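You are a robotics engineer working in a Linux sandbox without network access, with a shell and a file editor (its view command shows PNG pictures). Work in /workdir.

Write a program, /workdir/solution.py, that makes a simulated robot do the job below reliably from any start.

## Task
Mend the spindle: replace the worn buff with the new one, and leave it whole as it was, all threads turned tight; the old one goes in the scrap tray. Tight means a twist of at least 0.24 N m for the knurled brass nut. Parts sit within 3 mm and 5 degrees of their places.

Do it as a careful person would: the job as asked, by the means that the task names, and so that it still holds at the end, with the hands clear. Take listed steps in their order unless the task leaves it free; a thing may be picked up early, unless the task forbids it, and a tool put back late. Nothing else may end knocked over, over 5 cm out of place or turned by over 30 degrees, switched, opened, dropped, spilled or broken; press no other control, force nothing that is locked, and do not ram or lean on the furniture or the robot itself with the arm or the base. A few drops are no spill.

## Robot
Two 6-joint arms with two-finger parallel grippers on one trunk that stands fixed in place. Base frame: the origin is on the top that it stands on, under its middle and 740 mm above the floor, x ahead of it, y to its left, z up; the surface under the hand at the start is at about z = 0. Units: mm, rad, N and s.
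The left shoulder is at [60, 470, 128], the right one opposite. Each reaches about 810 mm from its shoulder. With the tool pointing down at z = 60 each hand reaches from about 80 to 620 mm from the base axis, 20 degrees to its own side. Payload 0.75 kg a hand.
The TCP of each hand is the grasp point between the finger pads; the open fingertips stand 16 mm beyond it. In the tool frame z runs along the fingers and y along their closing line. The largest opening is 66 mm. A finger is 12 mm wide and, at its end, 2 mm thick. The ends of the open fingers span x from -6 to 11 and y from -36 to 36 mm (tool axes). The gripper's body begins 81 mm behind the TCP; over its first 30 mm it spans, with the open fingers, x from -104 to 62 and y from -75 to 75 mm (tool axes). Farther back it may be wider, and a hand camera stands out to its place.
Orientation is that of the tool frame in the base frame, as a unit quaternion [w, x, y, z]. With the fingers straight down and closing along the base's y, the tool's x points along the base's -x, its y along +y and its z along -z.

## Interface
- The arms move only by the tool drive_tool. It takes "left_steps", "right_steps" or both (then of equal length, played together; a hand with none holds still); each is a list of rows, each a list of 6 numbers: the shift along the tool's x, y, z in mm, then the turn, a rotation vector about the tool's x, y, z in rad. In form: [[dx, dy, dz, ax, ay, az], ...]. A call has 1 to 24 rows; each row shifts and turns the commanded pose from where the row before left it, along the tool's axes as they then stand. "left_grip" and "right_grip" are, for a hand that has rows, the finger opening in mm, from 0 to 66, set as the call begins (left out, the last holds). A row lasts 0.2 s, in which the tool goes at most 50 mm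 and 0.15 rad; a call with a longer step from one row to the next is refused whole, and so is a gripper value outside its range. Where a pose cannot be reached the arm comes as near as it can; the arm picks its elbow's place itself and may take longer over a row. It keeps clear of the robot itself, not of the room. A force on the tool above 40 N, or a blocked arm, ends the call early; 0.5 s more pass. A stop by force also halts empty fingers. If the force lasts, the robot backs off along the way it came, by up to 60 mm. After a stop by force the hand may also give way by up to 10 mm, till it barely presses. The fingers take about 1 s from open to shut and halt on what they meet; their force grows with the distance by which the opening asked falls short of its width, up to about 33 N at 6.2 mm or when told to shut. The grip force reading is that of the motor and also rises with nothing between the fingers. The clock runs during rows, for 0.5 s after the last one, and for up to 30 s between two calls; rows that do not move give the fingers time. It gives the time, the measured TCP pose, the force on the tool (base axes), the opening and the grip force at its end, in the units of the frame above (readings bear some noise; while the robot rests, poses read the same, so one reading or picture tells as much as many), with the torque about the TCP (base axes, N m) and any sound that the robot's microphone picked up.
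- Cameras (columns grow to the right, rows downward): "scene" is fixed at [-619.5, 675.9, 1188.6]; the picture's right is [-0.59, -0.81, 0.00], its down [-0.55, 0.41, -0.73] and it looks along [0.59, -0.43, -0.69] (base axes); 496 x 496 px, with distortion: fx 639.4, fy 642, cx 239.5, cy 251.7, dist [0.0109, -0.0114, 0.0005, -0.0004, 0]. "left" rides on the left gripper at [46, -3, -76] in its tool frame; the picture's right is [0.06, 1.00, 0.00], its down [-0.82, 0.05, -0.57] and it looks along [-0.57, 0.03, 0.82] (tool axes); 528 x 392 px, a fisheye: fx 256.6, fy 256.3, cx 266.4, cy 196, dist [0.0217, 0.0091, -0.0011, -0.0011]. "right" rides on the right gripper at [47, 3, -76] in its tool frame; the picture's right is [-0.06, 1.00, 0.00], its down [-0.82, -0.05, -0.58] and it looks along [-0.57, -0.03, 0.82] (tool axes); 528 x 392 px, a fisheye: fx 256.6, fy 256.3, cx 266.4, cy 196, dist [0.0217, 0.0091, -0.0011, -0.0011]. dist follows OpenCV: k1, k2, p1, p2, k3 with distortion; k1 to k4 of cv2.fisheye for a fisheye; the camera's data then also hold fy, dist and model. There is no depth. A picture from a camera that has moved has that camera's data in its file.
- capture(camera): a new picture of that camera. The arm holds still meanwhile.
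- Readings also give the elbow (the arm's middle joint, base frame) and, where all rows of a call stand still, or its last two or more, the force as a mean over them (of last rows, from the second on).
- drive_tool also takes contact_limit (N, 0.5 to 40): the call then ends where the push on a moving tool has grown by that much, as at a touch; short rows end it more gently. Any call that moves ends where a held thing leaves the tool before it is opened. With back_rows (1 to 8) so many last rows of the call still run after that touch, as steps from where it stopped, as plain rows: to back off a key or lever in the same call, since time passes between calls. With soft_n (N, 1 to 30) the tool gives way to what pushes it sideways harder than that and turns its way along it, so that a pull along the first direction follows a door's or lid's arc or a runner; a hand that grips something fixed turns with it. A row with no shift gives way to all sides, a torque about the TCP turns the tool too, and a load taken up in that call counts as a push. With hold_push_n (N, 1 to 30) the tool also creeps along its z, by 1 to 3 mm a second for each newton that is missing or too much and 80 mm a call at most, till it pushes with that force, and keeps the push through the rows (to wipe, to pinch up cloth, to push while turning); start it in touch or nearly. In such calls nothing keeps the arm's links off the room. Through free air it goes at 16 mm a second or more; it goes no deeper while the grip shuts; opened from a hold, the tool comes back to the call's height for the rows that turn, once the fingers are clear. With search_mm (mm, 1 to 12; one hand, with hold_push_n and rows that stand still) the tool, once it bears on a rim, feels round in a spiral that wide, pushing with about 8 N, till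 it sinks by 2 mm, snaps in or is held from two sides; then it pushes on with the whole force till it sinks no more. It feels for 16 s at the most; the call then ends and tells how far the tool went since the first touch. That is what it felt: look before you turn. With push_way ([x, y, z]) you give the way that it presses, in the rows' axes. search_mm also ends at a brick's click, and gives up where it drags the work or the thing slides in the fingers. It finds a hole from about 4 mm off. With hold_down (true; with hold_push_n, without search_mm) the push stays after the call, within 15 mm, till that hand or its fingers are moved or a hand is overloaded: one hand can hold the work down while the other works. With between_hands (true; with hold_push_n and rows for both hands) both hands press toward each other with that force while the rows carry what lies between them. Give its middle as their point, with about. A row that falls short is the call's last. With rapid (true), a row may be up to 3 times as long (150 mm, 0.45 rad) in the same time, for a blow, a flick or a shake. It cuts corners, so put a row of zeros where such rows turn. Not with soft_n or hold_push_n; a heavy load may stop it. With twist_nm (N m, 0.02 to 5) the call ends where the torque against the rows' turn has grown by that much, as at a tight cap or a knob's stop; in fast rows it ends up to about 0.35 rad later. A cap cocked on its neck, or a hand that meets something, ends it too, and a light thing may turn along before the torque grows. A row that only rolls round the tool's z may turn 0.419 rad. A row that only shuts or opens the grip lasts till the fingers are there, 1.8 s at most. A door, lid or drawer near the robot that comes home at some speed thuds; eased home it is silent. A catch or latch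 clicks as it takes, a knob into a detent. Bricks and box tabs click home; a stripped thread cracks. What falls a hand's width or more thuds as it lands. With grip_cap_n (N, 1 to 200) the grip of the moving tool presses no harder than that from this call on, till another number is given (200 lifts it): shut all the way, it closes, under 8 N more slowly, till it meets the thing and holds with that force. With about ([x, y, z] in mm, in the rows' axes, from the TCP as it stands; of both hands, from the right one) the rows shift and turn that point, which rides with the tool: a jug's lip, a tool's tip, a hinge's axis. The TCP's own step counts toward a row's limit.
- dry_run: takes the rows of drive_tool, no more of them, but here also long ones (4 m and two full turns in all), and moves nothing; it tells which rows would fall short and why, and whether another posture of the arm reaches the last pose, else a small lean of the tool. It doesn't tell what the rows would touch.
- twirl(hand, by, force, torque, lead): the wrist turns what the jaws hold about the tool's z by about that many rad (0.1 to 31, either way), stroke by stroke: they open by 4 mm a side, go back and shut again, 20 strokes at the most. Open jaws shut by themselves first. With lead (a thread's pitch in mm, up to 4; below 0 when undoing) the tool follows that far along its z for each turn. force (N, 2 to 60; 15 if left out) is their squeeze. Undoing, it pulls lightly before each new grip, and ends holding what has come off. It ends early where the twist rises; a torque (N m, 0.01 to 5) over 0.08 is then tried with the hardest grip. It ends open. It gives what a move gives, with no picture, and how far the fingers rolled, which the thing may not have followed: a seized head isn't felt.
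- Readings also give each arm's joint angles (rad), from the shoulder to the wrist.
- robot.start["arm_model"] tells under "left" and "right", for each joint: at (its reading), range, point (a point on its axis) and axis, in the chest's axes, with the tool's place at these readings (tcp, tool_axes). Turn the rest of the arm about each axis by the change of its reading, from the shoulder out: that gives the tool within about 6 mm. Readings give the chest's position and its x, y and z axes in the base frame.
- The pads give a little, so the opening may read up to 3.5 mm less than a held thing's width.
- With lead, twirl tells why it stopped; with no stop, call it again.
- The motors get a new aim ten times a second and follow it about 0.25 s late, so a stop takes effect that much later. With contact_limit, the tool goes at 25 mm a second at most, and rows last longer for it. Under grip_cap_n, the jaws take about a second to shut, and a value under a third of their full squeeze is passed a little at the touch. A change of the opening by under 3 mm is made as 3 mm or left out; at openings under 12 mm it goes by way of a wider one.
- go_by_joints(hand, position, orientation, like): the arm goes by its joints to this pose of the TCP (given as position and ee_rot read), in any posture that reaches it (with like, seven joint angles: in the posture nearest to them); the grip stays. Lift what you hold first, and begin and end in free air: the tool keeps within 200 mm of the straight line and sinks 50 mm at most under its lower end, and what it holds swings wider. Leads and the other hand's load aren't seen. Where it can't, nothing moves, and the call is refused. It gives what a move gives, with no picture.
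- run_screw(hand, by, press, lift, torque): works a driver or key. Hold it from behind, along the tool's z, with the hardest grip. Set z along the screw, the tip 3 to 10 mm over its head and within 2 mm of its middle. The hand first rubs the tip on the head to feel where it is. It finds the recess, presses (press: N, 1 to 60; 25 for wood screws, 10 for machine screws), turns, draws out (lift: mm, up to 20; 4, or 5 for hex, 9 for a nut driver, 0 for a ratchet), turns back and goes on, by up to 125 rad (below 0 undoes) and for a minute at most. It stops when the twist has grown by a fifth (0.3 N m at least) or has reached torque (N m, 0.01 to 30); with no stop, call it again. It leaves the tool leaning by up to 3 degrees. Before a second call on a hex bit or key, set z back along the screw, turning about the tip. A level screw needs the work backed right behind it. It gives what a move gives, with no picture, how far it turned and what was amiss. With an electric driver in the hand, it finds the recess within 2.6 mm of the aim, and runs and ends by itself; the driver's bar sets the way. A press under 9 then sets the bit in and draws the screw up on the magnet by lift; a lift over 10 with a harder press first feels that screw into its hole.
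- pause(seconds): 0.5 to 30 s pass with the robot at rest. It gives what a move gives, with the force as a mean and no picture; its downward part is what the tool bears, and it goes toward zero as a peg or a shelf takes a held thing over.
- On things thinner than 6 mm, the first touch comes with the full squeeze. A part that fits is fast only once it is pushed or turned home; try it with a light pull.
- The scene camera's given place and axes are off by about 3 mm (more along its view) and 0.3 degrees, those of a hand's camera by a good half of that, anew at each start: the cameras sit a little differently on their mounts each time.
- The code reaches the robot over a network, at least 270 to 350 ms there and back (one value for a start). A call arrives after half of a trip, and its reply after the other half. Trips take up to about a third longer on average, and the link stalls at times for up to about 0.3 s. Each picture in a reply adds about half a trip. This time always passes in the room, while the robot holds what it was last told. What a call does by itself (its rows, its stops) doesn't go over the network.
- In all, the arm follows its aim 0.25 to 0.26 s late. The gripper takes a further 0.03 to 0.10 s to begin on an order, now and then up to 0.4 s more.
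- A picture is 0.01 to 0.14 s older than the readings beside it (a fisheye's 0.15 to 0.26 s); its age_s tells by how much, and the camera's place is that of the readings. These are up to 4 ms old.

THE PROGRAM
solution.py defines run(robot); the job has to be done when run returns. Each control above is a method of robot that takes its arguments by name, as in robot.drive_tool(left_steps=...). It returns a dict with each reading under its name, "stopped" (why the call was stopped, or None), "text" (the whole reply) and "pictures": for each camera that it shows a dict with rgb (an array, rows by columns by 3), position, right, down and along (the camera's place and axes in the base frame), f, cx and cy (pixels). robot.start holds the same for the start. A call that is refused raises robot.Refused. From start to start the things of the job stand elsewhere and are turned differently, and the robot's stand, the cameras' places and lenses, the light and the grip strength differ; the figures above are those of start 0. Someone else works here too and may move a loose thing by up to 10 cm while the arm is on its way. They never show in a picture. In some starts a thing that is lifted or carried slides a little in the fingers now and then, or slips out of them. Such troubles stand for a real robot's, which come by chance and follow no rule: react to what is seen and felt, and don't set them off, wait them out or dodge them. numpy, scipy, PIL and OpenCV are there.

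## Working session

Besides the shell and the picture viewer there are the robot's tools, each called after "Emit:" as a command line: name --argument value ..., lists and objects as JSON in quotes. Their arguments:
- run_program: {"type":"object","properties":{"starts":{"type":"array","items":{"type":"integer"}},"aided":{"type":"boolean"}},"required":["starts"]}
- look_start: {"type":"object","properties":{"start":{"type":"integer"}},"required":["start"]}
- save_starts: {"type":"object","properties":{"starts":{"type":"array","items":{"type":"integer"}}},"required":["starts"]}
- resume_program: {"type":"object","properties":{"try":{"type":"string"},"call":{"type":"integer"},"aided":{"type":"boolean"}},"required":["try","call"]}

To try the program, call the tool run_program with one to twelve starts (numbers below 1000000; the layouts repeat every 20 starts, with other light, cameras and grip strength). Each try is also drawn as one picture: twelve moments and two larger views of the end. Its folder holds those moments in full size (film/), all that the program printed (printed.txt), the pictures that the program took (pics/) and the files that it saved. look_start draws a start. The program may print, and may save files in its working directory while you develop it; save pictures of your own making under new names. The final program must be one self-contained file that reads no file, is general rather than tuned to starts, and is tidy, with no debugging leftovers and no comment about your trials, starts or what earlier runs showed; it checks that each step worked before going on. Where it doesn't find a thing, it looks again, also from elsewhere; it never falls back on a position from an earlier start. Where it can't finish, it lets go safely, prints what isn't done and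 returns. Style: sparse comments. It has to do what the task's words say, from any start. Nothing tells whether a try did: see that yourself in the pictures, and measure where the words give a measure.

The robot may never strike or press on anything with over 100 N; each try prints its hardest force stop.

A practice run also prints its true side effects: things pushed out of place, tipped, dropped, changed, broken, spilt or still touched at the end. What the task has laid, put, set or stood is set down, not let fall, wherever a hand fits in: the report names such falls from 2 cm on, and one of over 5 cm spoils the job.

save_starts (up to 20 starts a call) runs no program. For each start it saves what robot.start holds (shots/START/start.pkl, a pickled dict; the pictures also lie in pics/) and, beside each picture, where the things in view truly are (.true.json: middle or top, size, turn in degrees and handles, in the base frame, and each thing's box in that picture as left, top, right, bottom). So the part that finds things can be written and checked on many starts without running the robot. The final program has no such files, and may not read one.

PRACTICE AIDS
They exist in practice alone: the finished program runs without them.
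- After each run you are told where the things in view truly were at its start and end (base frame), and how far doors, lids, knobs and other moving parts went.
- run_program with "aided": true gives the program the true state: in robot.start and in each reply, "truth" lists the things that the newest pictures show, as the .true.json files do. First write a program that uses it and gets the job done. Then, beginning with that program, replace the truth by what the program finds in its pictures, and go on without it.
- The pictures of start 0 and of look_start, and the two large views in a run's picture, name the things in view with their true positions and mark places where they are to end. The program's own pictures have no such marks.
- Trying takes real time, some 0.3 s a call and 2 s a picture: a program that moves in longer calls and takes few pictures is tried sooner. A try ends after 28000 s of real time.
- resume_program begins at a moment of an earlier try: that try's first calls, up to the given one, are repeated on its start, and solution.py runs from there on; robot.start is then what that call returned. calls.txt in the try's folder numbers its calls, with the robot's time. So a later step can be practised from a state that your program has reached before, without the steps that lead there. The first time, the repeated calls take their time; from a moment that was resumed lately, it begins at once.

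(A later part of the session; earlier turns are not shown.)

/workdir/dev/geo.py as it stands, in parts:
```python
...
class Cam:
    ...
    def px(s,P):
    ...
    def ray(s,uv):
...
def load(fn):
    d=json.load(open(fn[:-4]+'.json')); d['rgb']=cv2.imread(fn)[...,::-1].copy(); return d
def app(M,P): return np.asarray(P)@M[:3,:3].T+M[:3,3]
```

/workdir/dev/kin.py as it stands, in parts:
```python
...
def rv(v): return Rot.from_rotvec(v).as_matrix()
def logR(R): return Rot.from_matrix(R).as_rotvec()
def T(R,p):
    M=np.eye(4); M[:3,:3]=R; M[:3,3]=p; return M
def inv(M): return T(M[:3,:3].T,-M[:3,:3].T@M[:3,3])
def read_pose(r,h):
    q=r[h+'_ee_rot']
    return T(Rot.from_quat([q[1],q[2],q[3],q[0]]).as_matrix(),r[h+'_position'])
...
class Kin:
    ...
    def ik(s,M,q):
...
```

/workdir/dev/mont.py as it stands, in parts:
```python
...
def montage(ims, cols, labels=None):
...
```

View /workdir/view/a.png

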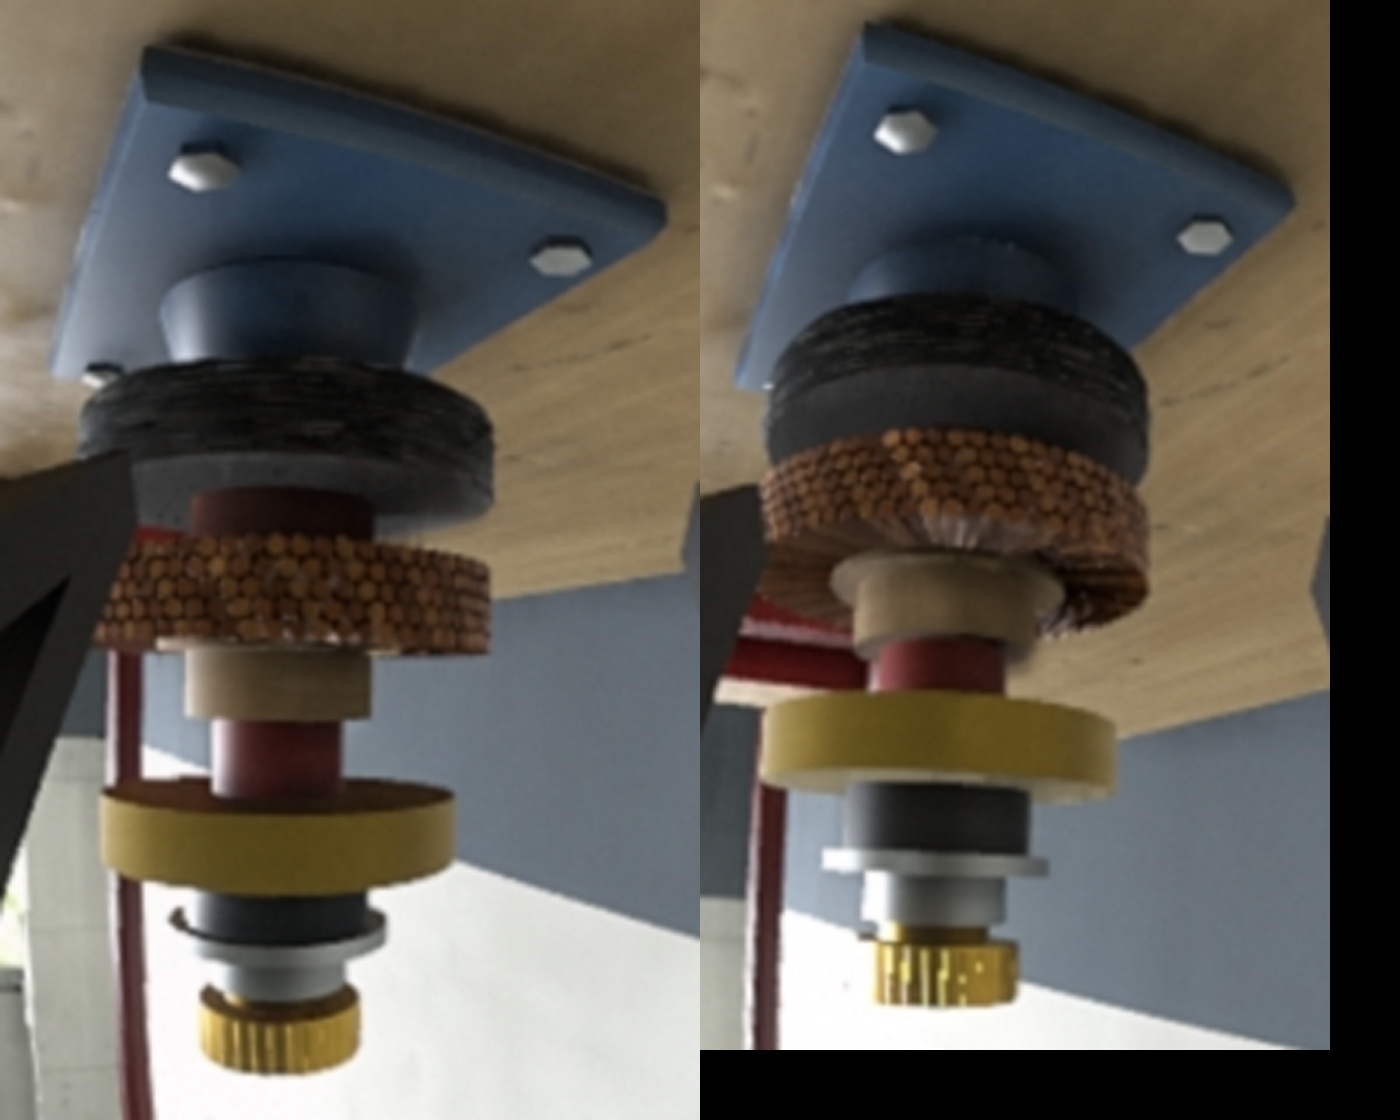

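```bash
cd /workdir; cat > dev/fit0.py <<'E'
import numpy as np, cv2
from geo import *
class Lathe:
    """steps: (r_low, r_high, z_low, z_high) frusta, bottom to top"""
    def __init__(s,steps,bore=0,at=(0,0),outline=False,name=''):
        s.steps=np.array(steps,float); s.bore=bore; s.at=np.array([*at,0.]); s.outline=outline; s.name=name
    def edges(s,C,gap):
        C=C-s.at; P=[];D=[];I=[]
        rings=sorted({(round(r,3),round(z,3)) for a,b,z0,z1 in s.steps for r,z in((a,z0),(b,z1))})
        if s.bore: rings+=[(s.bore,s.steps[0,2]),(s.bore,s.steps[-1,3])]
        for k,(r,z) in enumerate(rings):
            n=max(10,int(2*np.pi*r/gap)); a=(np.arange(n)+.5)*2*np.pi/n
            P.append(np.c_[r*np.cos(a),r*np.sin(a),np.full(n,z)]); D.append(np.c_[-np.sin(a),np.cos(a),np.zeros(n)]); I+=[f'{s.name} ring r{r:.1f} z{z:.1f}']*n
        rho,phi=np.hypot(*C[:2]),np.arctan2(C[1],C[0])
        for a,b,z0,z1 in s.steps:
            sl=(b-a)/(z1-z0); c=(a+sl*(C[2]-z0))/max(rho,1e-6)
            if abs(c)>0.9: continue
            n=max(1,int((z1-z0)/gap*1.5)); t=(np.arange(n)+.5)/n
            for sg in(-1,1):
                an=phi+sg*np.arccos(c); u=np.array([np.cos(an),np.sin(an),0])
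                P.append((a+(b-a)*t)[:,None]*u+np.outer(z0+(z1-z0)*t,[0,0,1])); D.append(np.tile((sl*u+[0,0,1])*sg,(n,1))); I+=[f'{s.name} side r{a:.1f} z{z0:.1f}']*n
        return np.vstack(P)+s.at,np.vstack(D),I
    def hides(s,P,C,shrink=0.15):
        P=P-s.at; D=C-s.at-P; hid=np.zeros(len(P),bool); dz=np.where(np.abs(D[:,2])<1e-9,1e-9,D[:,2])
        for k,(a,b,z0,z1) in enumerate(s.steps):
            lo=z0+shrink if k==0 or s.steps[k-1,1]<a-.01 else z0-shrink
            hi=z1-shrink if k==len(s.steps)-1 or s.steps[k+1,0]<b-.01 else z1+shrink
            ta,tb=(lo-P[:,2])/dz,(hi-P[:,2])/dz
            t0,t1=np.maximum(np.minimum(ta,tb),0),np.minimum(np.maximum(ta,tb),1)
            sl=(b-a)/(z1-z0); r0=a-shrink+sl*(P[:,2]-z0); rd=sl*D[:,2]
            A=D[:,0]**2+D[:,1]**2-rd**2; B=P[:,0]*D[:,0]+P[:,1]*D[:,1]-r0*rd; Cc=P[:,0]**2+P[:,1]**2-r0**2
            tm=np.clip(-B/np.where(np.abs(A)<1e-9,1e-9,A),t0,t1)
            f=np.minimum.reduce([(A*t+2*B)*t+Cc for t in(t0,t1,tm)])
            hid|=(t1>t0)&(f<0)
        return hid
class Slab:
    def __init__(s,hx,hy,rings): s.h=np.array([hx,hy]); s.rings=np.array(rings,float); s.name='plate'
    def edges(s,C,gap):
        P=[];D=[];I=[]
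        for ax in(0,1):
            for sg in(-1,1):
                out=s.h[ax]-s.rings[:,0]
                k=np.argmax(np.arctan2(out-sg*C[ax],C[2]-s.rings[:,1]))
                L=s.h[1-ax]-4; n=int(2*L/gap); p=np.zeros((n,3)); p[:,ax]=sg*out[k]; p[:,1-ax]=np.linspace(-L,L,n); p[:,2]=s.rings[k,1]
                d=np.zeros((n,3)); d[:,1-ax]=sg if ax==0 else -sg
                P.append(p);D.append(d);I+=[f'plate {ax} {sg} ring{k}']*n
        return np.vstack(P),np.vstack(D),I
    def hides(s,P,C): return np.zeros(len(P),bool)
def features(rgb):
    x=np.sqrt(rgb.astype(np.float32)+8)*16
    Y=x.mean(2); return np.dstack([Y,(x[...,0]-x[...,1])*1.2,((x[...,0]+x[...,1])/2-x[...,2])*1.2])
def samples(cam,M,bodies,mask,gap=2.5):
    """bodies: (shape, pose in model frame); M model->camera"""
    Ps=[];Ds=[];Is=[];C=inv(M)[:3,3]
    for b,B in bodies:
        P,D,I=b.edges(app(inv(B),C),gap); Ps.append(app(B,P)); Ds.append(D@B[:3,:3].T); Is+=I
    P,D,I=np.vstack(Ps),np.vstack(Ds),np.array(Is)
    ok=np.ones(len(P),bool)
    for b,B in bodies: ok&=~b.hides(app(inv(B),P),app(inv(B),C))
    uv=cam.px(app(M,P)); h,w=cam.rgb.shape[:2]
    ok&=(uv[:,0]>3)&(uv[:,0]<w-4)&(uv[:,1]>3)&(uv[:,1]<h-4)
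    ii=np.clip(np.round(uv).astype(int),0,[w-1,h-1]); ok&=~mask[ii[:,1],ii[:,0]]
    P,D,I,uv=P[ok],D[ok],I[ok],uv[ok]
    t=cam.px(app(M,P+D*.1))-uv; t/=np.linalg.norm(t,axis=1)[:,None]+1e-12
    return P,uv,np.c_[t[:,1],-t[:,0]],I
def profile(F,uv,n,L):
    s=np.arange(-L-1,L+1.01,.5); t=np.c_[-n[:,1],n[:,0]]; acc=0
    for o in(-1.2,0,1.2):
        g=(uv+o*t)[:,None]+s[None,:,None]*n[:,None]
        acc=acc+cv2.remap(F,g[...,0].astype(np.float32),g[...,1].astype(np.float32),cv2.INTER_CUBIC,borderMode=cv2.BORDER_REPLICATE)/3
    return s[2:-2],np.linalg.norm(acc[:,4:]-acc[:,:-4],axis=2)/2
def pick(s,g,sig):
    pk=(g[:,1:-1]>=g[:,:-2])&(g[:,1:-1]>g[:,2:])
    sc=np.where(pk,np.sqrt(g[:,1:-1])*np.exp(-.5*(s[1:-1]/sig)**2),0)
    k=sc.argmax(1)+1; i=np.arange(len(g)); a,b,c=g[i,k-1],g[i,k],g[i,k+1]
    d=s[k]+.5*np.clip(.5*(a-c)/np.minimum(a-2*b+c,-1e-6),-.5,.5)
    return d,np.where(sc.max(1)>0,b,0)
def jac(cam,M,P,n):
    X=app(M,P); c=M[:3,3]; u0=cam.px(X)
    G=np.stack([((cam.px(X+e*.01)-u0)*n).sum(1)*100 for e in np.eye(3)],1)
    return np.c_[G,np.cross(X-c,G)]
def step(M,d):
    return T(rv(d[3:])@M[:3,:3],M[:3,3]+d[:3])
def fit(cam,M,bodies,mask,sigs=(6,4,3,2,1.5,1.2,1,1),prior=(20,20,20,.1,.1,.1)):
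    F=features(cam.rgb); M0=M.copy(); W0=np.diag(1/np.array(prior,float)**2)
    for sig in sigs:
        P,uv,n,I=samples(cam,M,bodies,mask)
        s,g=profile(F,uv,n,np.ceil(2.2*sig)); d,st=pick(s,g,sig*1.2)
        Jm=jac(cam,M,P,n); w0=np.clip((st-2)/8,0,1); x=np.zeros(6)
        e0=np.r_[M[:3,3]-M0[:3,3],logR(M[:3,:3]@M0[:3,:3].T)]
        for k in range(5):
            r=d-Jm@x; w=w0/(1+(r/(sig*.5))**2)**2 if k else w0/(1+(r/sig)**2)
            H=Jm.T@(Jm*w[:,None])+W0; x=np.linalg.solve(H,Jm.T@(w*d)-W0@e0)
        M=step(M,x)
    return M,dict(uv=uv,n=n,r=d-Jm@x,w=w,I=I,H=H,st=st,P=P)
def coarse(cam,M,bodies,mask,R=30):
    F=cv2.GaussianBlur(features(cam.rgb),(0,0),1.2)
    gx,gy=cv2.Sobel(F,cv2.CV_32F,1,0)/8,cv2.Sobel(F,cv2.CV_32F,0,1)/8
    ch=[]
    for a in np.arange(8)*np.pi/8:
        al=np.linalg.norm(gx*np.cos(a)+gy*np.sin(a),axis=2); ac=np.linalg.norm(-gx*np.sin(a)+gy*np.cos(a),axis=2)
        v=np.tanh(np.maximum(al-ac,0)/6); v[mask]=.15
        ch.append(np.pad(cv2.GaussianBlur(v.astype(np.float32),(0,0),1.),R+2))
    best=None
    for roll in(-.08,-.04,0,.04,.08):
        ax=M[:3,3]/np.linalg.norm(M[:3,3]); Mr=T(rv(ax*roll)@M[:3,:3],M[:3,3])
        P,uv,n,I=samples(cam,Mr,bodies,mask&False,4)
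        k=np.round(np.arctan2(n[:,1],n[:,0])/(np.pi/8)).astype(int)%8; S=0
        for (u,v),kk in zip(np.round(uv).astype(int)+2,k): S=S+ch[kk][v:v+2*R+1,u:u+2*R+1]
        j=np.unravel_index(S.argmax(),S.shape); sc=S.max()/len(uv)
        if best is None or sc>best[0]:
            c=uv.mean(0); a,b=cam.ray(c),cam.ray(c+[j[1]-R,j[0]-R])
            best=(sc,T(rv(np.cross(a,b)),[0,0,0])@Mr)
    return best[1],best[0]
def overlay(cam,info,sc=3,crop=True):
    im=cv2.resize(cam.rgb[...,::-1],None,fx=sc,fy=sc,interpolation=cv2.INTER_CUBIC)
    for p,w in zip(info['uv'],info['w']):
        cv2.circle(im,tuple(np.round((p+.5)*sc-.5).astype(int)),1,(0,255,0) if w>.3 else (255,0,255),-1)
    if crop:
        lo=np.maximum((info['uv'].min(0)-12)*sc,0).astype(int); hi=((info['uv'].max(0)+12)*sc).astype(int); im=im[lo[1]:hi[1],lo[0]:hi[0]]
    return im
E
cat > dev/t1.py <<'E'
from fit0 import *; from mont import montage
np.set_printoptions(suppress=True,precision=2,linewidth=200)
I4=np.eye(4)
def cyl(*a): return [(r,r,z0,z1) for r,z0,z1 in a]
def stack():
    B=[Slab(50,65,[(0,0),(0,8),(2,10)]),Lathe([(30,24,10,40)],name='ped')]
    B+=[Lathe(cyl((5.4,10,14)),at=(x,y),name='bolt') for x in(-36,36) for y in(-51,51)]
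    B+=[Lathe(cyl((44.5,40,58),(20,58,72)),name='worn'),Lathe(cyl((45,72,90),(20,90,104)),name='brush'),Lathe(cyl((14,104,120)),name='spacer'),
     Lathe(cyl((38,120,134),(20,134,148)),name='burn'),Lathe(cyl((24,148,152),(16,152,162)),name='flange'),Lathe(cyl((12,162,165),(18,165,178)),6,name='nut')]
    return [(b,I4) for b in B]
if __name__=='__main__':
  ims=[]
  for n in['013','015','019','021','024']:
    cam=Cam(load(f'runs/002_start0/pics/{n}_left.png'))
    mask=np.zeros(cam.rgb.shape[:2],np.uint8)
    cv2.fillPoly(mask,[np.array([[0,175],[90,170],[188,135],[192,162],[130,350],[100,392],[0,392]]),np.array([[528,195],[440,185],[347,143],[341,168],[392,355],[420,392],[528,392]])],1); mask=mask>0
    M0=inv(cam.T)@T(np.eye(3),[260,0,0])
    M,sc=coarse(cam,M0,stack(),mask)
    M,info=fit(cam,M,stack(),mask)
    Tc=T(np.eye(3),[260,0,0])@inv(M)
    print(n,sc,Tc[:3,3]-cam.T[:3,3],np.degrees(logR(Tc[:3,:3]@cam.T[:3,:3].T)),(info['w']>.3).mean())
    ims.append(overlay(cam,info))
  cv2.imwrite('view/a.png',montage(ims[1:],4))
E
time python3 dev/t1.py
```

```text
013 0.6983211 [ 4.75 10.52  5.52] [ 0.17  1.65 -2.71] 0.5121163166397416
015 0.58891493 [3.07 7.43 5.8 ] [ 0.56  1.71 -1.58] 0.4983221476510067
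019 0.5515926 [2.02 6.72 2.52] [ 1.08  1.17 -0.83] 0.4720357941834452
021 0.45691687 [1.69 6.74 0.96] [ 1.19  0.93 -0.18] 0.4851190476190476
024 0.47912028 [ 4.4   7.65 -0.13] [1.8  0.01 1.45] 0.4626262626262626
real	0m1.476s
user	0m1.409s
sys	0m0.173s
```

View /workdir/view/a.png

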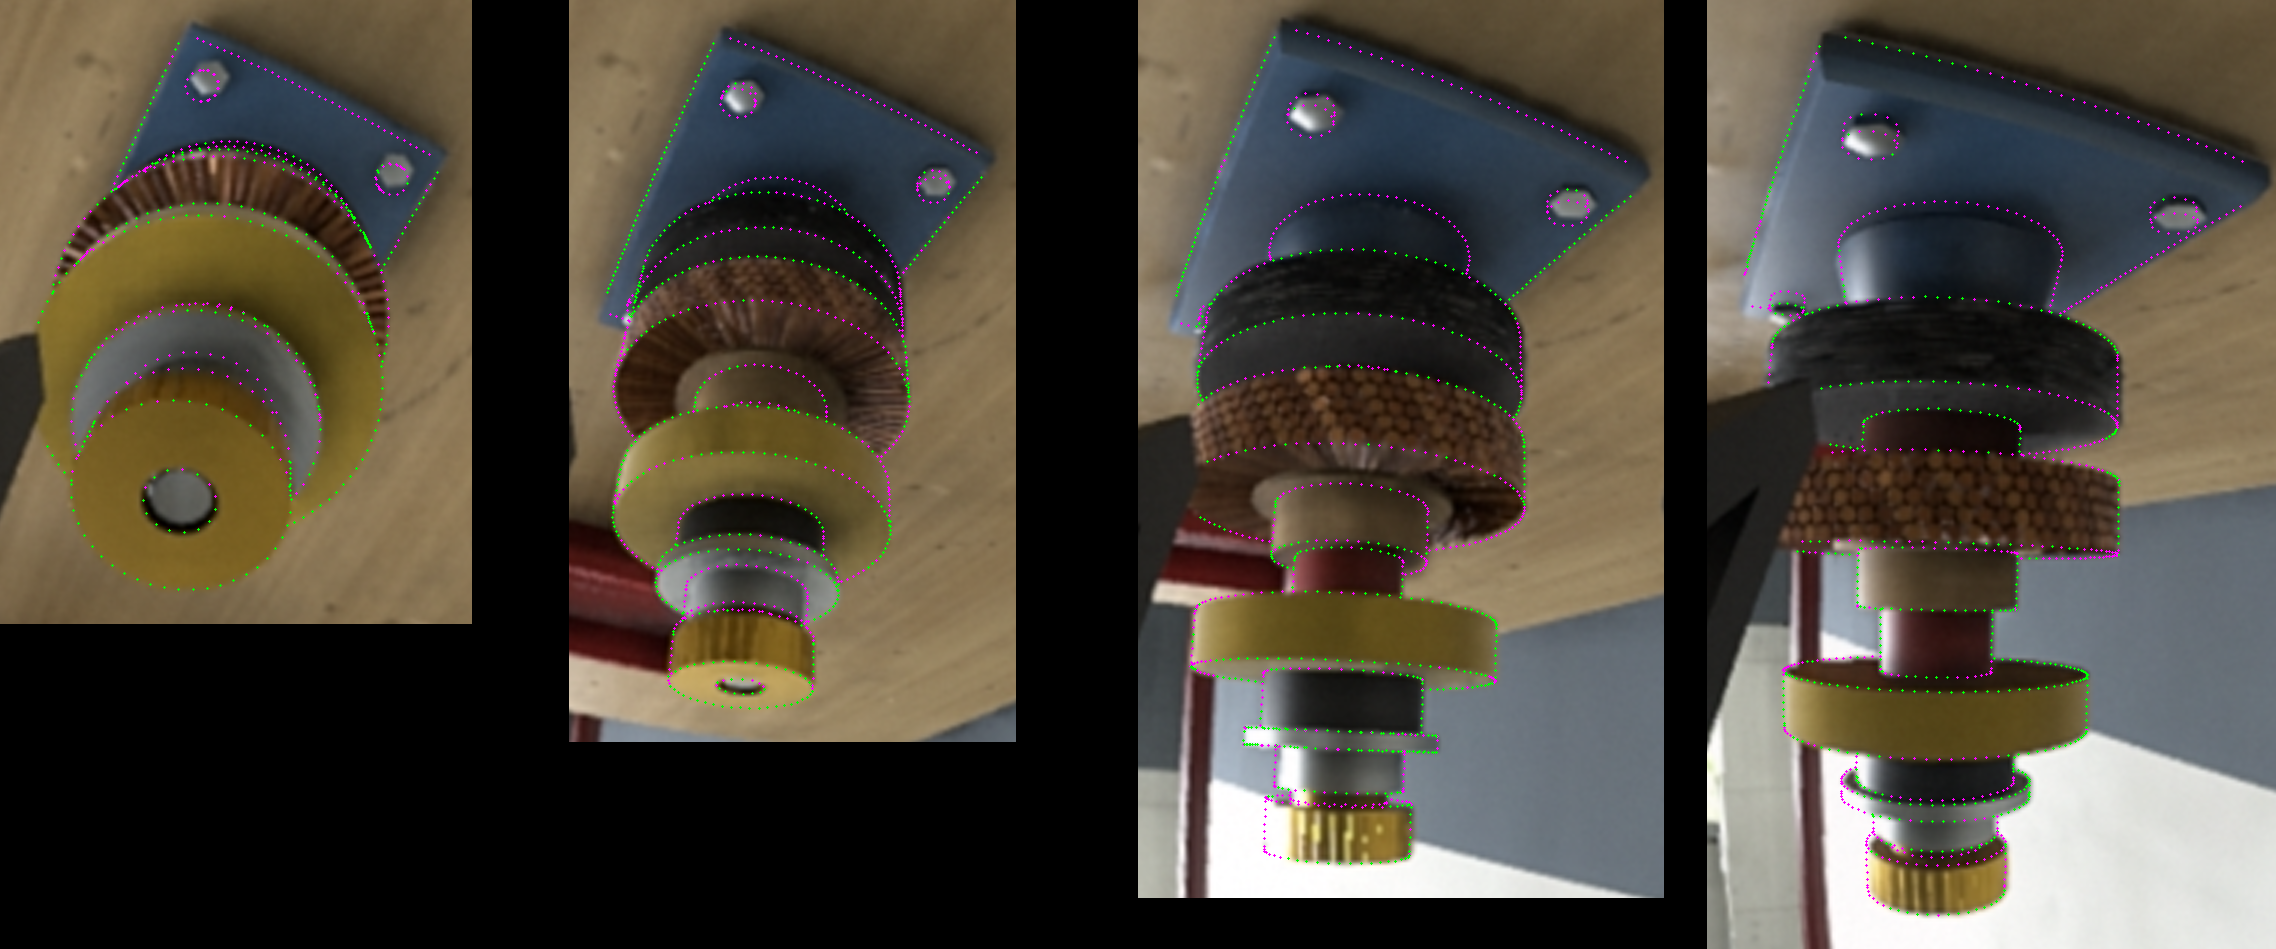

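```bash
cd /workdir; cat > dev/rig0.py <<'E'
import numpy as np, pickle
from kin import *
np.set_printoptions(suppress=True,precision=2,linewidth=200)
DOWN=np.diag([-1.,1,-1])
def ori(yaw,pitch,roll=0):
    return Rot.from_euler('z',yaw,degrees=True).as_matrix()@Rot.from_euler('y',-pitch,degrees=True).as_matrix()@DOWN@Rot.from_euler('z',roll,degrees=True).as_matrix()
def rows(A,B,step=35,turn=0.12):
    p0,R0,p1,R1=A[:3,3],A[:3,:3],B[:3,3],B[:3,:3]
    w=logR(R0.T@R1)
    n=int(max(1,np.ceil(np.linalg.norm(p1-p0)/step),np.ceil(np.linalg.norm(w)/turn)))
    out=[];R=R0
    for i in range(n):
        out.append([*map(float,R.T@(p1-p0)/n),*map(float,w/n)]); R=R@rv(w/n)
    return out
LOG=[]
class Arm:
    def __init__(s,robot,h):
        s.robot,s.h,s.r=robot,h,robot.start; s.K=Kin(s.r,h); s.cmd=read_pose(s.r,h); s.sh=s.K.pt[1]; s.home=s.cmd.copy()
    def plane(s,p,pitch,back=0,roll=0):
        p=np.array(p,float); d=p[:2]-s.sh[:2]; az=np.arctan2(d[1],d[0]); p[:2]-=back*d/np.linalg.norm(d)
        return T(ori(np.degrees(az),pitch,roll),p)
    def ok(s,M):
        q,e=s.K.ik(M,np.array(s.r[s.h+'_joint angles'])[J]); return e<.5 and q[2]>.3
    def go(s,M,grip=None,step=35,**k):
        rs=rows(s.cmd,M,step)
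        if grip is not None: k[s.h+'_grip']=grip
        while rs:
            s.r=s.robot.drive_tool(**{s.h+'_steps':rs[:24]},**k); rs=rs[24:]
            if s.r['stopped']: print('STOP',s.r['stopped'])
        s.cmd=M
    def cap(s,tag='',cam=None):
        x=s.robot.capture(camera=cam or s.h)
        LOG.append(dict(tag=tag,h=s.h,r=s.r,cmd=s.cmd,pic=x['pictures'][cam or s.h],truth=x.get('truth'))); return LOG[-1]
def save(): pickle.dump(LOG,open('log.pkl','wb'))
E
cat > solution.py <<'E'
import sys; sys.path.insert(0,'/workdir/dev')
from rig0 import *
def run(robot):
    tr={t['name']:t for t in robot.start['truth']}
    S=np.array(tr['clamping flange']['centre'][:2]); N=np.array(tr['buff']['centre'][:2])
    LOG.append(dict(tag='start',r=robot.start,S=S,N=N))
    for h in('left','right'):
        a=Arm(robot,h)
        a.go(a.plane([*S,300],30,200))
        for z,pitch,back in[(280,10,100),(250,15,50),(250,25,30),(215,0,0),(215,20,0),(220,45,10),(200,35,80),(150,45,80),(120,30,90),(100,50,80),(60,45,90),(140,55,75),(170,55,60),(250,30,100)]:
            M=a.plane([*S,z],pitch,back)
            if not a.ok(M): continue
            a.go(M); a.go(M); a.cap('stack')
        if h=='left':
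            a.go(a.plane([*N,250],10))
            for z,pitch,back in[(150,0,0),(70,0,0),(70,20,0),(70,45,10),(200,10,0)]:
                a.go(a.plane([*N,z],pitch,back)); a.cap('buff')
            for g in(50,40,28,10,0):
                a.go(a.cmd,g); a.go(a.cmd); a.cap('finger')
            a.go(a.cmd,66)
        a.go(a.plane([*a.cmd[:2,3],300],20))
        a.go(a.plane([200,a.sh[1]*.8,300],0))
    save()
E
```

```text
(no output)
```

Emit:
run_program --starts '[1,3,12,17]' --aided true

```text
start 1: the program ran to its end; ended at 128 s after 117 calls; force stops 0; side effects: none; picture: runs/004_start1/film.png
truly, at the start (base frame, mm): buff middle [123.0, 247.0, 16.0], turned -32.0 degrees; round horsehair brush middle [260.0, 0.0, 88.0], turned -90.0 degrees; felt burnisher middle [260.0, 0.0, 134.0], turned -90.0 degrees; clamping flange middle [260.0, 0.0, 155.0], turned -90.0 degrees; knurled brass nut middle [260.0, 0.0, 170.0], turned -90.0 degrees; worn buff middle [260.0, 0.0, 56.0], turned -90.0 degrees; scrap tray top [270.0, -330.0, 4.0], turned -90.0 degrees; scrap tray middle [270.0, -330.0, 18.0], turned -90.0 degrees; leaflet middle [518.0, 300.0, 133.0], turned -106.0 degrees
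truly, at the end (base frame, mm): buff middle [123.0, 247.0, 16.0], turned -32.0 degrees; round horsehair brush middle [260.0, 0.0, 88.0], turned -90.0 degrees; felt burnisher middle [260.0, 0.0, 134.0], turned -90.0 degrees; clamping flange middle [260.0, 0.0, 155.0], turned -90.0 degrees; knurled brass nut middle [260.0, 0.0, 170.0], turned -90.0 degrees; worn buff middle [260.0, 0.0, 56.0], turned -90.0 degrees; scrap tray top [270.0, -330.0, 4.0], turned -90.0 degrees; scrap tray middle [270.0, -330.0, 18.0], turned -90.0 degrees; leaflet middle [518.0, 300.0, 133.0], turned -106.0 degrees

start 3: the program ran to its end; ended at 125 s after 114 calls; force stops 0; side effects: none; picture: runs/004_start3/film.png
truly, at the start (base frame, mm): buff middle [171.0, 326.0, 16.0], turned -114.0 degrees; round horsehair brush middle [260.0, 100.0, 88.0], turned -90.0 degrees; spindle spacer middle [260.0, 100.0, 112.0], turned -90.0 degrees; felt burnisher middle [260.0, 100.0, 134.0], turned -90.0 degrees; clamping flange middle [260.0, 100.0, 155.0], turned -90.0 degrees; knurled brass nut middle [260.0, 100.0, 170.0], turned -90.0 degrees; worn buff middle [260.0, 100.0, 56.0], turned -90.0 degrees; scrap tray top [270.0, -230.0, 4.0], turned -90.0 degrees; leaflet middle [452.0, 461.0, 133.0], turned -105.0 degrees; scrap tray middle [270.0, -230.0, 18.0], turned -90.0 degrees
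truly, at the end (base frame, mm): buff middle [171.0, 326.0, 16.0], turned -114.0 degrees; round horsehair brush middle [260.0, 100.0, 88.0], turned -90.0 degrees; spindle spacer middle [260.0, 100.0, 112.0], turned -90.0 degrees; felt burnisher middle [260.0, 100.0, 134.0], turned -90.0 degrees; clamping flange middle [260.0, 100.0, 155.0], turned -90.0 degrees; knurled brass nut middle [260.0, 100.0, 170.0], turned -90.0 degrees; worn buff middle [260.0, 100.0, 56.0], turned -90.0 degrees; scrap tray top [270.0, -230.0, 4.0], turned -90.0 degrees; scrap tray middle [270.0, -230.0, 18.0], turned -90.0 degrees; leaflet middle [452.0, 461.0, 133.0], turned -105.0 degrees

start 12: the program ran to its end; ended at 118 s after 114 calls; force stops 0; side effects: none; picture: runs/004_start12/film.png
truly, at the start (base frame, mm): buff middle [148.0, 265.0, 16.0], turned -91.0 degrees; round horsehair brush middle [210.0, 50.0, 88.0], turned -90.0 degrees; felt burnisher middle [210.0, 50.0, 134.0], turned -90.0 degrees; clamping flange middle [210.0, 50.0, 155.0], turned -90.0 degrees; knurled brass nut middle [210.0, 50.0, 170.0], turned -90.0 degrees; worn buff middle [210.0, 50.0, 56.0], turned -90.0 degrees; scrap tray top [220.0, -280.0, 4.0], turned -90.0 degrees; scrap tray middle [220.0, -280.0, 18.0], turned -90.0 degrees; leaflet middle [536.0, 228.0, 133.0], turned -89.0 degrees
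truly, at the end (base frame, mm): buff middle [148.0, 265.0, 16.0], turned -91.0 degrees; round horsehair brush middle [210.0, 50.0, 88.0], turned -90.0 degrees; felt burnisher middle [210.0, 50.0, 134.0], turned -90.0 degrees; clamping flange middle [210.0, 50.0, 155.0], turned -90.0 degrees; knurled brass nut middle [210.0, 50.0, 170.0], turned -90.0 degrees; worn buff middle [210.0, 50.0, 56.0], turned -90.0 degrees; scrap tray top [220.0, -280.0, 4.0], turned -90.0 degrees; scrap tray middle [220.0, -280.0, 18.0], turned -90.0 degrees; leaflet middle [536.0, 228.0, 133.0], turned -89.0 degrees

start 17: the program ran to its end; ended at 123 s after 114 calls; force stops 0; side effects: none; picture: runs/004_start17/film.png
truly, at the start (base frame, mm): buff middle [175.0, 252.0, 16.0], turned 124.0 degrees; round horsehair brush middle [310.0, -50.0, 88.0], turned -90.0 degrees; felt burnisher middle [310.0, -50.0, 134.0], turned -90.0 degrees; clamping flange middle [310.0, -50.0, 155.0], turned -90.0 degrees; knurled brass nut middle [310.0, -50.0, 170.0], turned -90.0 degrees; worn buff middle [310.0, -50.0, 56.0], turned -90.0 degrees; scrap tray top [320.0, -380.0, 4.0], turned -90.0 degrees; scrap tray middle [320.0, -380.0, 18.0], turned -90.0 degrees
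truly, at the end (base frame, mm): buff middle [175.0, 252.0, 16.0], turned 124.0 degrees; round horsehair brush middle [310.0, -50.0, 88.0], turned -90.0 degrees; felt burnisher middle [310.0, -50.0, 134.0], turned -90.0 degrees; clamping flange middle [310.0, -50.0, 155.0], turned -90.0 degrees; knurled brass nut middle [310.0, -50.0, 170.0], turned -90.0 degrees; worn buff middle [310.0, -50.0, 56.0], turned -90.0 degrees; scrap tray top [320.0, -380.0, 4.0], turned -90.0 degrees; scrap tray middle [320.0, -380.0, 18.0], turned -90.0 degrees; leaflet middle [512.0, 142.0, 133.0], turned -93.0 degrees
```

```bash
cd /workdir; cat > dev/t2.py <<'E'
from fit0 import *; from mont import montage
import pickle,glob,re,sys
np.set_printoptions(suppress=True,precision=2,linewidth=200)
I4=np.eye(4)
def cyl(*a): return [(r,r,z0,z1) for r,z0,z1 in a]
def stack():
    B=[Slab(50,70,[(0,0),(0,9),(3,12)]),Lathe([(28,22,12,40)],name='ped')]
    B+=[Lathe(cyl((5.4,12,16)),at=(x,y),name='bolt') for x in(-36,36) for y in(-56,56)]
    B+=[Lathe(cyl((44.5,40,58),(20,58,72)),name='worn'),Lathe(cyl((45,72,90),(20,90,104)),name='brush'),Lathe(cyl((14,104,120)),name='spacer'),
     Lathe(cyl((38,120,134),(20,134,148)),name='burn'),Lathe(cyl((24,148,152),(16,152,162)),name='flange'),Lathe(cyl((12,162,165),(18,165,178)),6,name='nut')]
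    return [(b,I4) for b in B]
def fmask(cam,h):
    mask=np.zeros(cam.rgb.shape[:2],np.uint8)
    P=[np.array([[0,170],[90,160],[190,130],[196,165],[135,350],[105,392],[0,392]]),np.array([[528,175],[440,170],[343,132],[337,168],[388,355],[415,392],[528,392]])]
    cv2.fillPoly(mask,P,1); return mask>0
def bundle(views):
    ids=sorted({i for v in views for i in v[2]['I']}); ix={k:n for n,k in enumerate(ids)}
    N=2*len(ids); H=np.eye(N)/1.5**2; b=np.zeros(N); cnt=np.zeros(len(ids)); tot=np.zeros(len(ids))
    for cam,M,f in views:
        Jp=jac(cam,M,f['P'],f['n']); G=Jp[:,:3]@M[:3,:3]; Js=np.zeros((len(Jp),N))
        for k,(p,i) in enumerate(zip(f['P'],f['I'])):
            if i.startswith('plate'): ax=int(i.split()[1]); u=np.eye(3)[ax]*np.sign(p[ax])
            elif i.startswith('bolt'):
                j=ix[ids[[x.startswith('bolt') for x in ids].index(True)]]
                Js[k,2*j]=G[k,0]*np.sign(p[0]); Js[k,2*j+1]=G[k,1]*np.sign(p[1]); cnt[j]+=f['w'][k]; tot[j]+=1
                if ix[i]==j: continue
                u=np.array([p[0]-36*np.sign(p[0]),p[1]-56*np.sign(p[1]),0]); u/=np.linalg.norm(u)
            else: u=np.array([p[0],p[1],0]); u/=np.linalg.norm(u)
            Js[k,2*ix[i]]=G[k]@u; Js[k,2*ix[i]+1]=G[k,2]; cnt[ix[i]]+=f['w'][k]; tot[ix[i]]+=1
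        w=np.clip((f['st']-2)/8,0,1)/(1+(f['r']/1.2)**2)**2
        A=Jp.T@(Jp*w[:,None]); B=Js.T@(Jp*w[:,None])
        H+=Js.T@(Js*w[:,None])-B@np.linalg.solve(A,B.T); b+=Js.T@(w*f['r'])-B@np.linalg.solve(A,Jp.T@(w*f['r']))
    for k,j in ix.items():
        if re.match('burn ring r38|nut ring r18.0 z178|flange ring r24.0 z148|worn ring r44.5 z40',k): H[2*j+1,2*j+1]+=3000
        if re.match('burn ring r38',k): H[2*j,2*j]+=3000
    x=np.linalg.solve(H,b); sd=np.sqrt(np.diag(np.linalg.inv(H)))
    for k,j in ix.items():
        if tot[j]>30: print(f'{k:28s} dr {x[2*j]:5.2f}({sd[2*j]:.2f}) dz {x[2*j+1]:5.2f}({sd[2*j+1]:.2f}) n {tot[j]:.0f} w {cnt[j]/tot[j]:.2f}')
if __name__=='__main__':
  views=[];ims=[]
  for d in sorted(glob.glob('runs/004*')):
    L=pickle.load(open(d+'/log.pkl','rb')); S=T(np.eye(3),[*L[0]['S'],0])
    for e in L:
        if e['tag']!='stack': continue
        cam=Cam(e['pic']); mask=fmask(cam,e['h'])
        M,sc=coarse(cam,inv(cam.T)@S,stack(),mask)
        M,info=fit(cam,M,stack(),mask,sigs=(6,4,3,2,2,1.5,1.5,1.5))
        Tc=S@inv(M); P=read_pose(e['r'],e['h']); E=Tc@inv(cam.T)
        if len(sys.argv)>1: print(d[9:],e['h'][0],'%.2f'%sc,app(E,P[:3,3])-P[:3,3],np.degrees(logR(E[:3,:3])),'%.2f'%(info['w']>.3).mean())
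        views.append((cam,M,info)); ims.append(overlay(cam,info,2))
  bundle(views)
  cv2.imwrite('view/a.png',montage(ims[3::9],6))
E
time python3 dev/t2.py 1 > /tmp/o; grep -v start /tmp/o; grep -E 'start(1|3) ' /tmp/o
```

```text
bolt ring r5.4 z12.0         dr -0.41(0.03) dz -0.40(0.05) n 3987 w 0.32
bolt ring r5.4 z16.0         dr  0.10(0.03) dz -0.85(0.07) n 2131 w 0.35
bolt side r5.4 z12.0         dr -0.03(0.05) dz  0.00(1.50) n 657 w 0.27
brush ring r20.0 z104.0      dr -0.17(0.04) dz -0.00(0.03) n 1597 w 0.57
brush ring r20.0 z90.0       dr  0.03(0.05) dz -0.12(0.05) n 1346 w 0.53
brush ring r45.0 z72.0       dr  0.19(0.03) dz  0.23(0.03) n 4186 w 0.62
brush ring r45.0 z90.0       dr -0.14(0.02) dz -0.49(0.02) n 7105 w 0.44
brush side r20.0 z90.0       dr  0.07(0.03) dz -0.00(1.50) n 770 w 0.60
brush side r45.0 z72.0       dr  0.03(0.02) dz  0.01(1.50) n 1770 w 0.51
burn ring r20.0 z134.0       dr -0.14(0.03) dz  0.18(0.03) n 1867 w 0.64
burn ring r20.0 z148.0       dr -0.17(0.08) dz  0.19(0.05) n 600 w 0.46
burn ring r38.0 z120.0       dr  0.09(0.01) dz -0.05(0.01) n 4703 w 0.61
burn ring r38.0 z134.0       dr -0.07(0.01) dz  0.03(0.01) n 7207 w 0.67
burn side r20.0 z134.0       dr -0.20(0.03) dz  0.00(1.50) n 682 w 0.48
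burn side r38.0 z120.0       dr  0.08(0.02) dz  0.01(1.50) n 1645 w 0.59
flange ring r16.0 z152.0     dr -0.77(0.07) dz  0.01(0.05) n 1646 w 0.12
flange ring r16.0 z162.0     dr -0.69(0.06) dz  0.32(0.03) n 1793 w 0.32
flange ring r24.0 z148.0     dr -0.07(0.02) dz -0.04(0.01) n 3307 w 0.64
flange ring r24.0 z152.0     dr  0.10(0.02) dz  0.10(0.02) n 4282 w 0.56
flange side r16.0 z152.0     dr -0.59(0.06) dz -0.00(1.50) n 758 w 0.07
flange side r24.0 z148.0     dr  0.06(0.04) dz -0.00(1.50) n 436 w 0.64
nut ring r12.0 z162.0        dr  0.49(0.20) dz  0.30(0.04) n 533 w 0.55
nut ring r12.0 z165.0        dr -0.56(0.12) dz  0.53(0.07) n 583 w 0.14
nut ring r18.0 z165.0        dr -0.22(0.03) dz  0.56(0.04) n 2767 w 0.18
nut ring r18.0 z178.0        dr -0.01(0.02) dz  0.03(0.02) n 3838 w 0.71
nut ring r6.0 z162.0         dr  0.27(0.55) dz  0.36(0.06) n 148 w 0.66
nut ring r6.0 z178.0         dr  0.07(0.03) dz  0.02(0.04) n 915 w 0.69
nut side r12.0 z162.0        dr -0.41(0.13) dz  0.00(1.50) n 54 w 0.25
nut side r18.0 z165.0        dr  0.04(0.02) dz  0.00(1.50) n 1526 w 0.60
ped ring r28.0 z12.0         dr  0.81(0.09) dz  0.39(0.10) n 1349 w 0.40
ped side r28.0 z12.0         dr  0.25(0.33) dz  0.05(1.47) n 210 w 0.25
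plate 0 -1 ring0             dr  0.14(0.05) dz  1.42(0.27) n 2727 w 0.82
plate 0 -1 ring1             dr  0.27(0.07) dz -1.42(1.05) n 872 w 0.82
plate 0 1 ring1              dr -0.86(0.11) dz  1.01(0.18) n 1545 w 0.76
plate 0 1 ring2              dr  0.89(0.35) dz -0.71(0.26) n 472 w 0.81
plate 1 -1 ring0             dr  0.01(0.12) dz -0.00(0.23) n 809 w 0.41
plate 1 -1 ring1             dr -0.09(0.19) dz -1.06(0.40) n 192 w 0.73
plate 1 -1 ring2             dr  0.21(0.73) dz -0.33(0.43) n 103 w 0.50
plate 1 1 ring0              dr -0.05(0.12) dz -0.38(0.19) n 750 w 0.42
plate 1 1 ring1              dr  0.14(0.17) dz -0.98(0.41) n 196 w 0.84
plate 1 1 ring2              dr  0.41(0.69) dz -0.40(0.39) n 88 w 0.61
spacer ring r14.0 z104.0     dr -0.20(0.07) dz -0.09(0.04) n 732 w 0.60
spacer ring r14.0 z120.0     dr  0.18(0.14) dz  0.04(0.06) n 295 w 0.47
spacer side r14.0 z104.0     dr -0.08(0.04) dz  0.00(1.50) n 480 w 0.51
worn ring r20.0 z58.0        dr -0.00(0.10) dz -0.18(0.06) n 471 w 0.67
worn ring r44.5 z40.0        dr  0.47(0.03) dz  0.03(0.02) n 3713 w 0.46
worn ring r44.5 z58.0        dr  0.07(0.03) dz -0.21(0.03) n 4486 w 0.37
worn side r20.0 z58.0        dr -0.07(0.07) dz -0.00(1.50) n 108 w 0.69
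worn side r44.5 z40.0        dr  0.24(0.03) dz -0.01(1.50) n 1733 w 0.30
start1 l 0.74 [-3.38 -0.77  0.1 ] [-1.32  2.    2.15] 0.74
start1 l 0.77 [-2.6  -0.56  0.14] [-1.48  2.17  2.45] 0.75
start1 l 0.80 [-1.61 -0.19  0.14] [-1.59  2.43  2.32] 0.78
start1 l 0.81 [-1.18 -1.08 -0.56] [-1.14  1.68  2.09] 0.81
start1 l 0.78 [-1.06 -0.45 -0.14] [-1.21  2.5  -1.22] 0.80
start1 l 0.73 [2.   1.45 0.45] [-1.51  3.03  2.36] 0.75
start1 l 0.63 [0.41 1.39 0.17] [-1.66  2.75  2.77] 0.67
start1 l 0.56 [4.09 2.96 0.44] [-1.64  2.87  3.13] 0.65
start1 l 0.58 [ 1.22  1.53 -0.09] [-1.47  2.62  3.68] 0.64
start1 l 0.59 [6.65 4.95 1.09] [-1.58  2.83  3.84] 0.62
start1 l 0.56 [6.18 4.97 1.47] [-1.14  2.54  4.46] 0.67
start1 l 0.56 [6.85 5.3  0.73] [-1.76  2.86  3.43] 0.60
start1 l 0.52 [7.96 4.73 1.  ] [-1.46  3.11  0.7 ] 0.62
start1 l 0.66 [-1.2  -0.17  0.23] [-1.53  2.69  2.4 ] 0.70
start1 r 0.76 [-1.68 -4.41 -0.57] [ 0.48  1.84 -2.15] 0.71
start1 r 0.79 [-1.23 -3.9  -1.43] [ 0.53  1.99 -2.3 ] 0.75
start1 r 0.79 [-0.66 -3.91 -1.63] [ 0.67  2.36 -2.29] 0.74
start1 r 0.80 [-0.01 -3.14 -0.95] [ 0.23  1.48 -2.33] 0.71
start1 r 0.75 [ 0.38 -3.87 -1.83] [ 0.61  2.65 -0.6 ] 0.74
start1 r 0.65 [ 1.72 -4.41 -2.69] [ 0.71  2.99 -2.99] 0.74
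start1 r 0.67 [ 1.01 -4.6  -2.58] [ 0.78  2.69 -2.26] 0.66
start1 r 0.62 [ 3.39 -5.59 -3.18] [ 1.06  3.03 -2.2 ] 0.63
start1 r 0.60 [ 1.11 -5.14 -2.64] [ 0.72  2.57 -2.96] 0.61
start1 r 0.55 [ 3.08 -5.89 -2.79] [ 0.85  2.87 -2.95] 0.61
start1 r 0.52 [ 3.4  -6.9  -2.37] [ 0.58  2.74 -3.15] 0.62
start1 r 0.56 [ 3.04 -6.15 -3.18] [ 1.25  2.98 -2.44] 0.62
start1 r 0.57 [ 3.54 -5.36 -2.82] [ 0.87  3.14 -2.23] 0.59
start1 r 0.70 [-0.98 -4.05 -1.82] [ 0.64  2.62 -2.29] 0.72
start3 l 0.75 [2.89 4.79 1.9 ] [ 0.71 -1.65 -0.31] 0.75
start3 l 0.77 [2.07 4.5  1.73] [ 0.63 -1.67 -0.51] 0.77
start3 l 0.78 [1.57 4.09 1.14] [ 0.72 -1.65 -0.77] 0.81
start3 l 0.80 [2.12 3.37 1.9 ] [ 0.79 -1.65 -0.37] 0.82
start3 l 0.76 [1.34 3.58 1.24] [ 0.67 -1.69 -0.87] 0.78
start3 l 0.69 [-0.36  2.4   0.16] [ 0.87 -1.38 -0.57] 0.75
start3 l 0.61 [1.99 4.01 0.41] [ 0.52 -1.42 -1.37] 0.70
start3 l 0.55 [0.19 2.93 0.21] [ 0.51 -1.15 -1.65] 0.65
start3 l 0.54 [0.93 2.95 0.78] [ 0.72 -0.95 -1.31] 0.64
start3 l 0.55 [-2.21  2.09  0.17] [ 0.53 -0.73 -1.8 ] 0.62
start3 l 0.57 [-5.11  1.01  0.26] [ 0.71 -0.85 -0.28] 0.63
start3 l 0.55 [-1.21  2.64 -0.33] [ 0.4  -0.99 -1.98] 0.64
start3 l 0.53 [-1.3   2.08  0.  ] [ 0.7  -1.17 -1.48] 0.62
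start3 l 0.64 [2.96 4.92 1.24] [ 0.65 -1.42 -0.67] 0.67
start3 r 0.73 [-6.01  4.1   5.54] [ 3.22 -0.92 -2.66] 0.67
start3 r 0.73 [-6.22  5.3   5.64] [ 3.21 -0.79 -2.82] 0.63
start3 r 0.66 [-0.16  1.86  7.3 ] [ 3.05  0.21 13.31] 0.64
start3 r 0.64 [-6.89  4.83  6.04] [ 3.25 -0.23  8.  ] 0.66
start3 r 0.57 [-7.05  4.64  9.56] [3.18 0.71 3.72] 0.69
start3 r 0.63 [-6.79  5.4   7.61] [ 3.65  0.1  -1.67] 0.65
start3 r 0.60 [-7.38  6.03  8.45] [ 3.68  0.82 -1.03] 0.62
start3 r 0.62 [-6.83  7.    6.64] [ 3.53  0.23 -1.78] 0.57
start3 r 0.58 [-9.87  6.06  9.05] [ 3.79  1.23 -0.85] 0.56
start3 r 0.62 [-9.95  6.5   8.53] [ 3.63  1.15 -0.98] 0.59
start3 r 0.61 [-9.67  5.36  9.4 ] [ 3.94  1.45 -0.5 ] 0.59
start3 r 0.56 [-8.59  4.63  9.78] [ 3.66  0.93 -0.33] 0.58
start3 r 0.64 [-5.74  4.66  7.55] [ 3.47 -0.06 -1.83] 0.66
real	0m22.158s
user	0m21.659s
sys	0m1.327s
```

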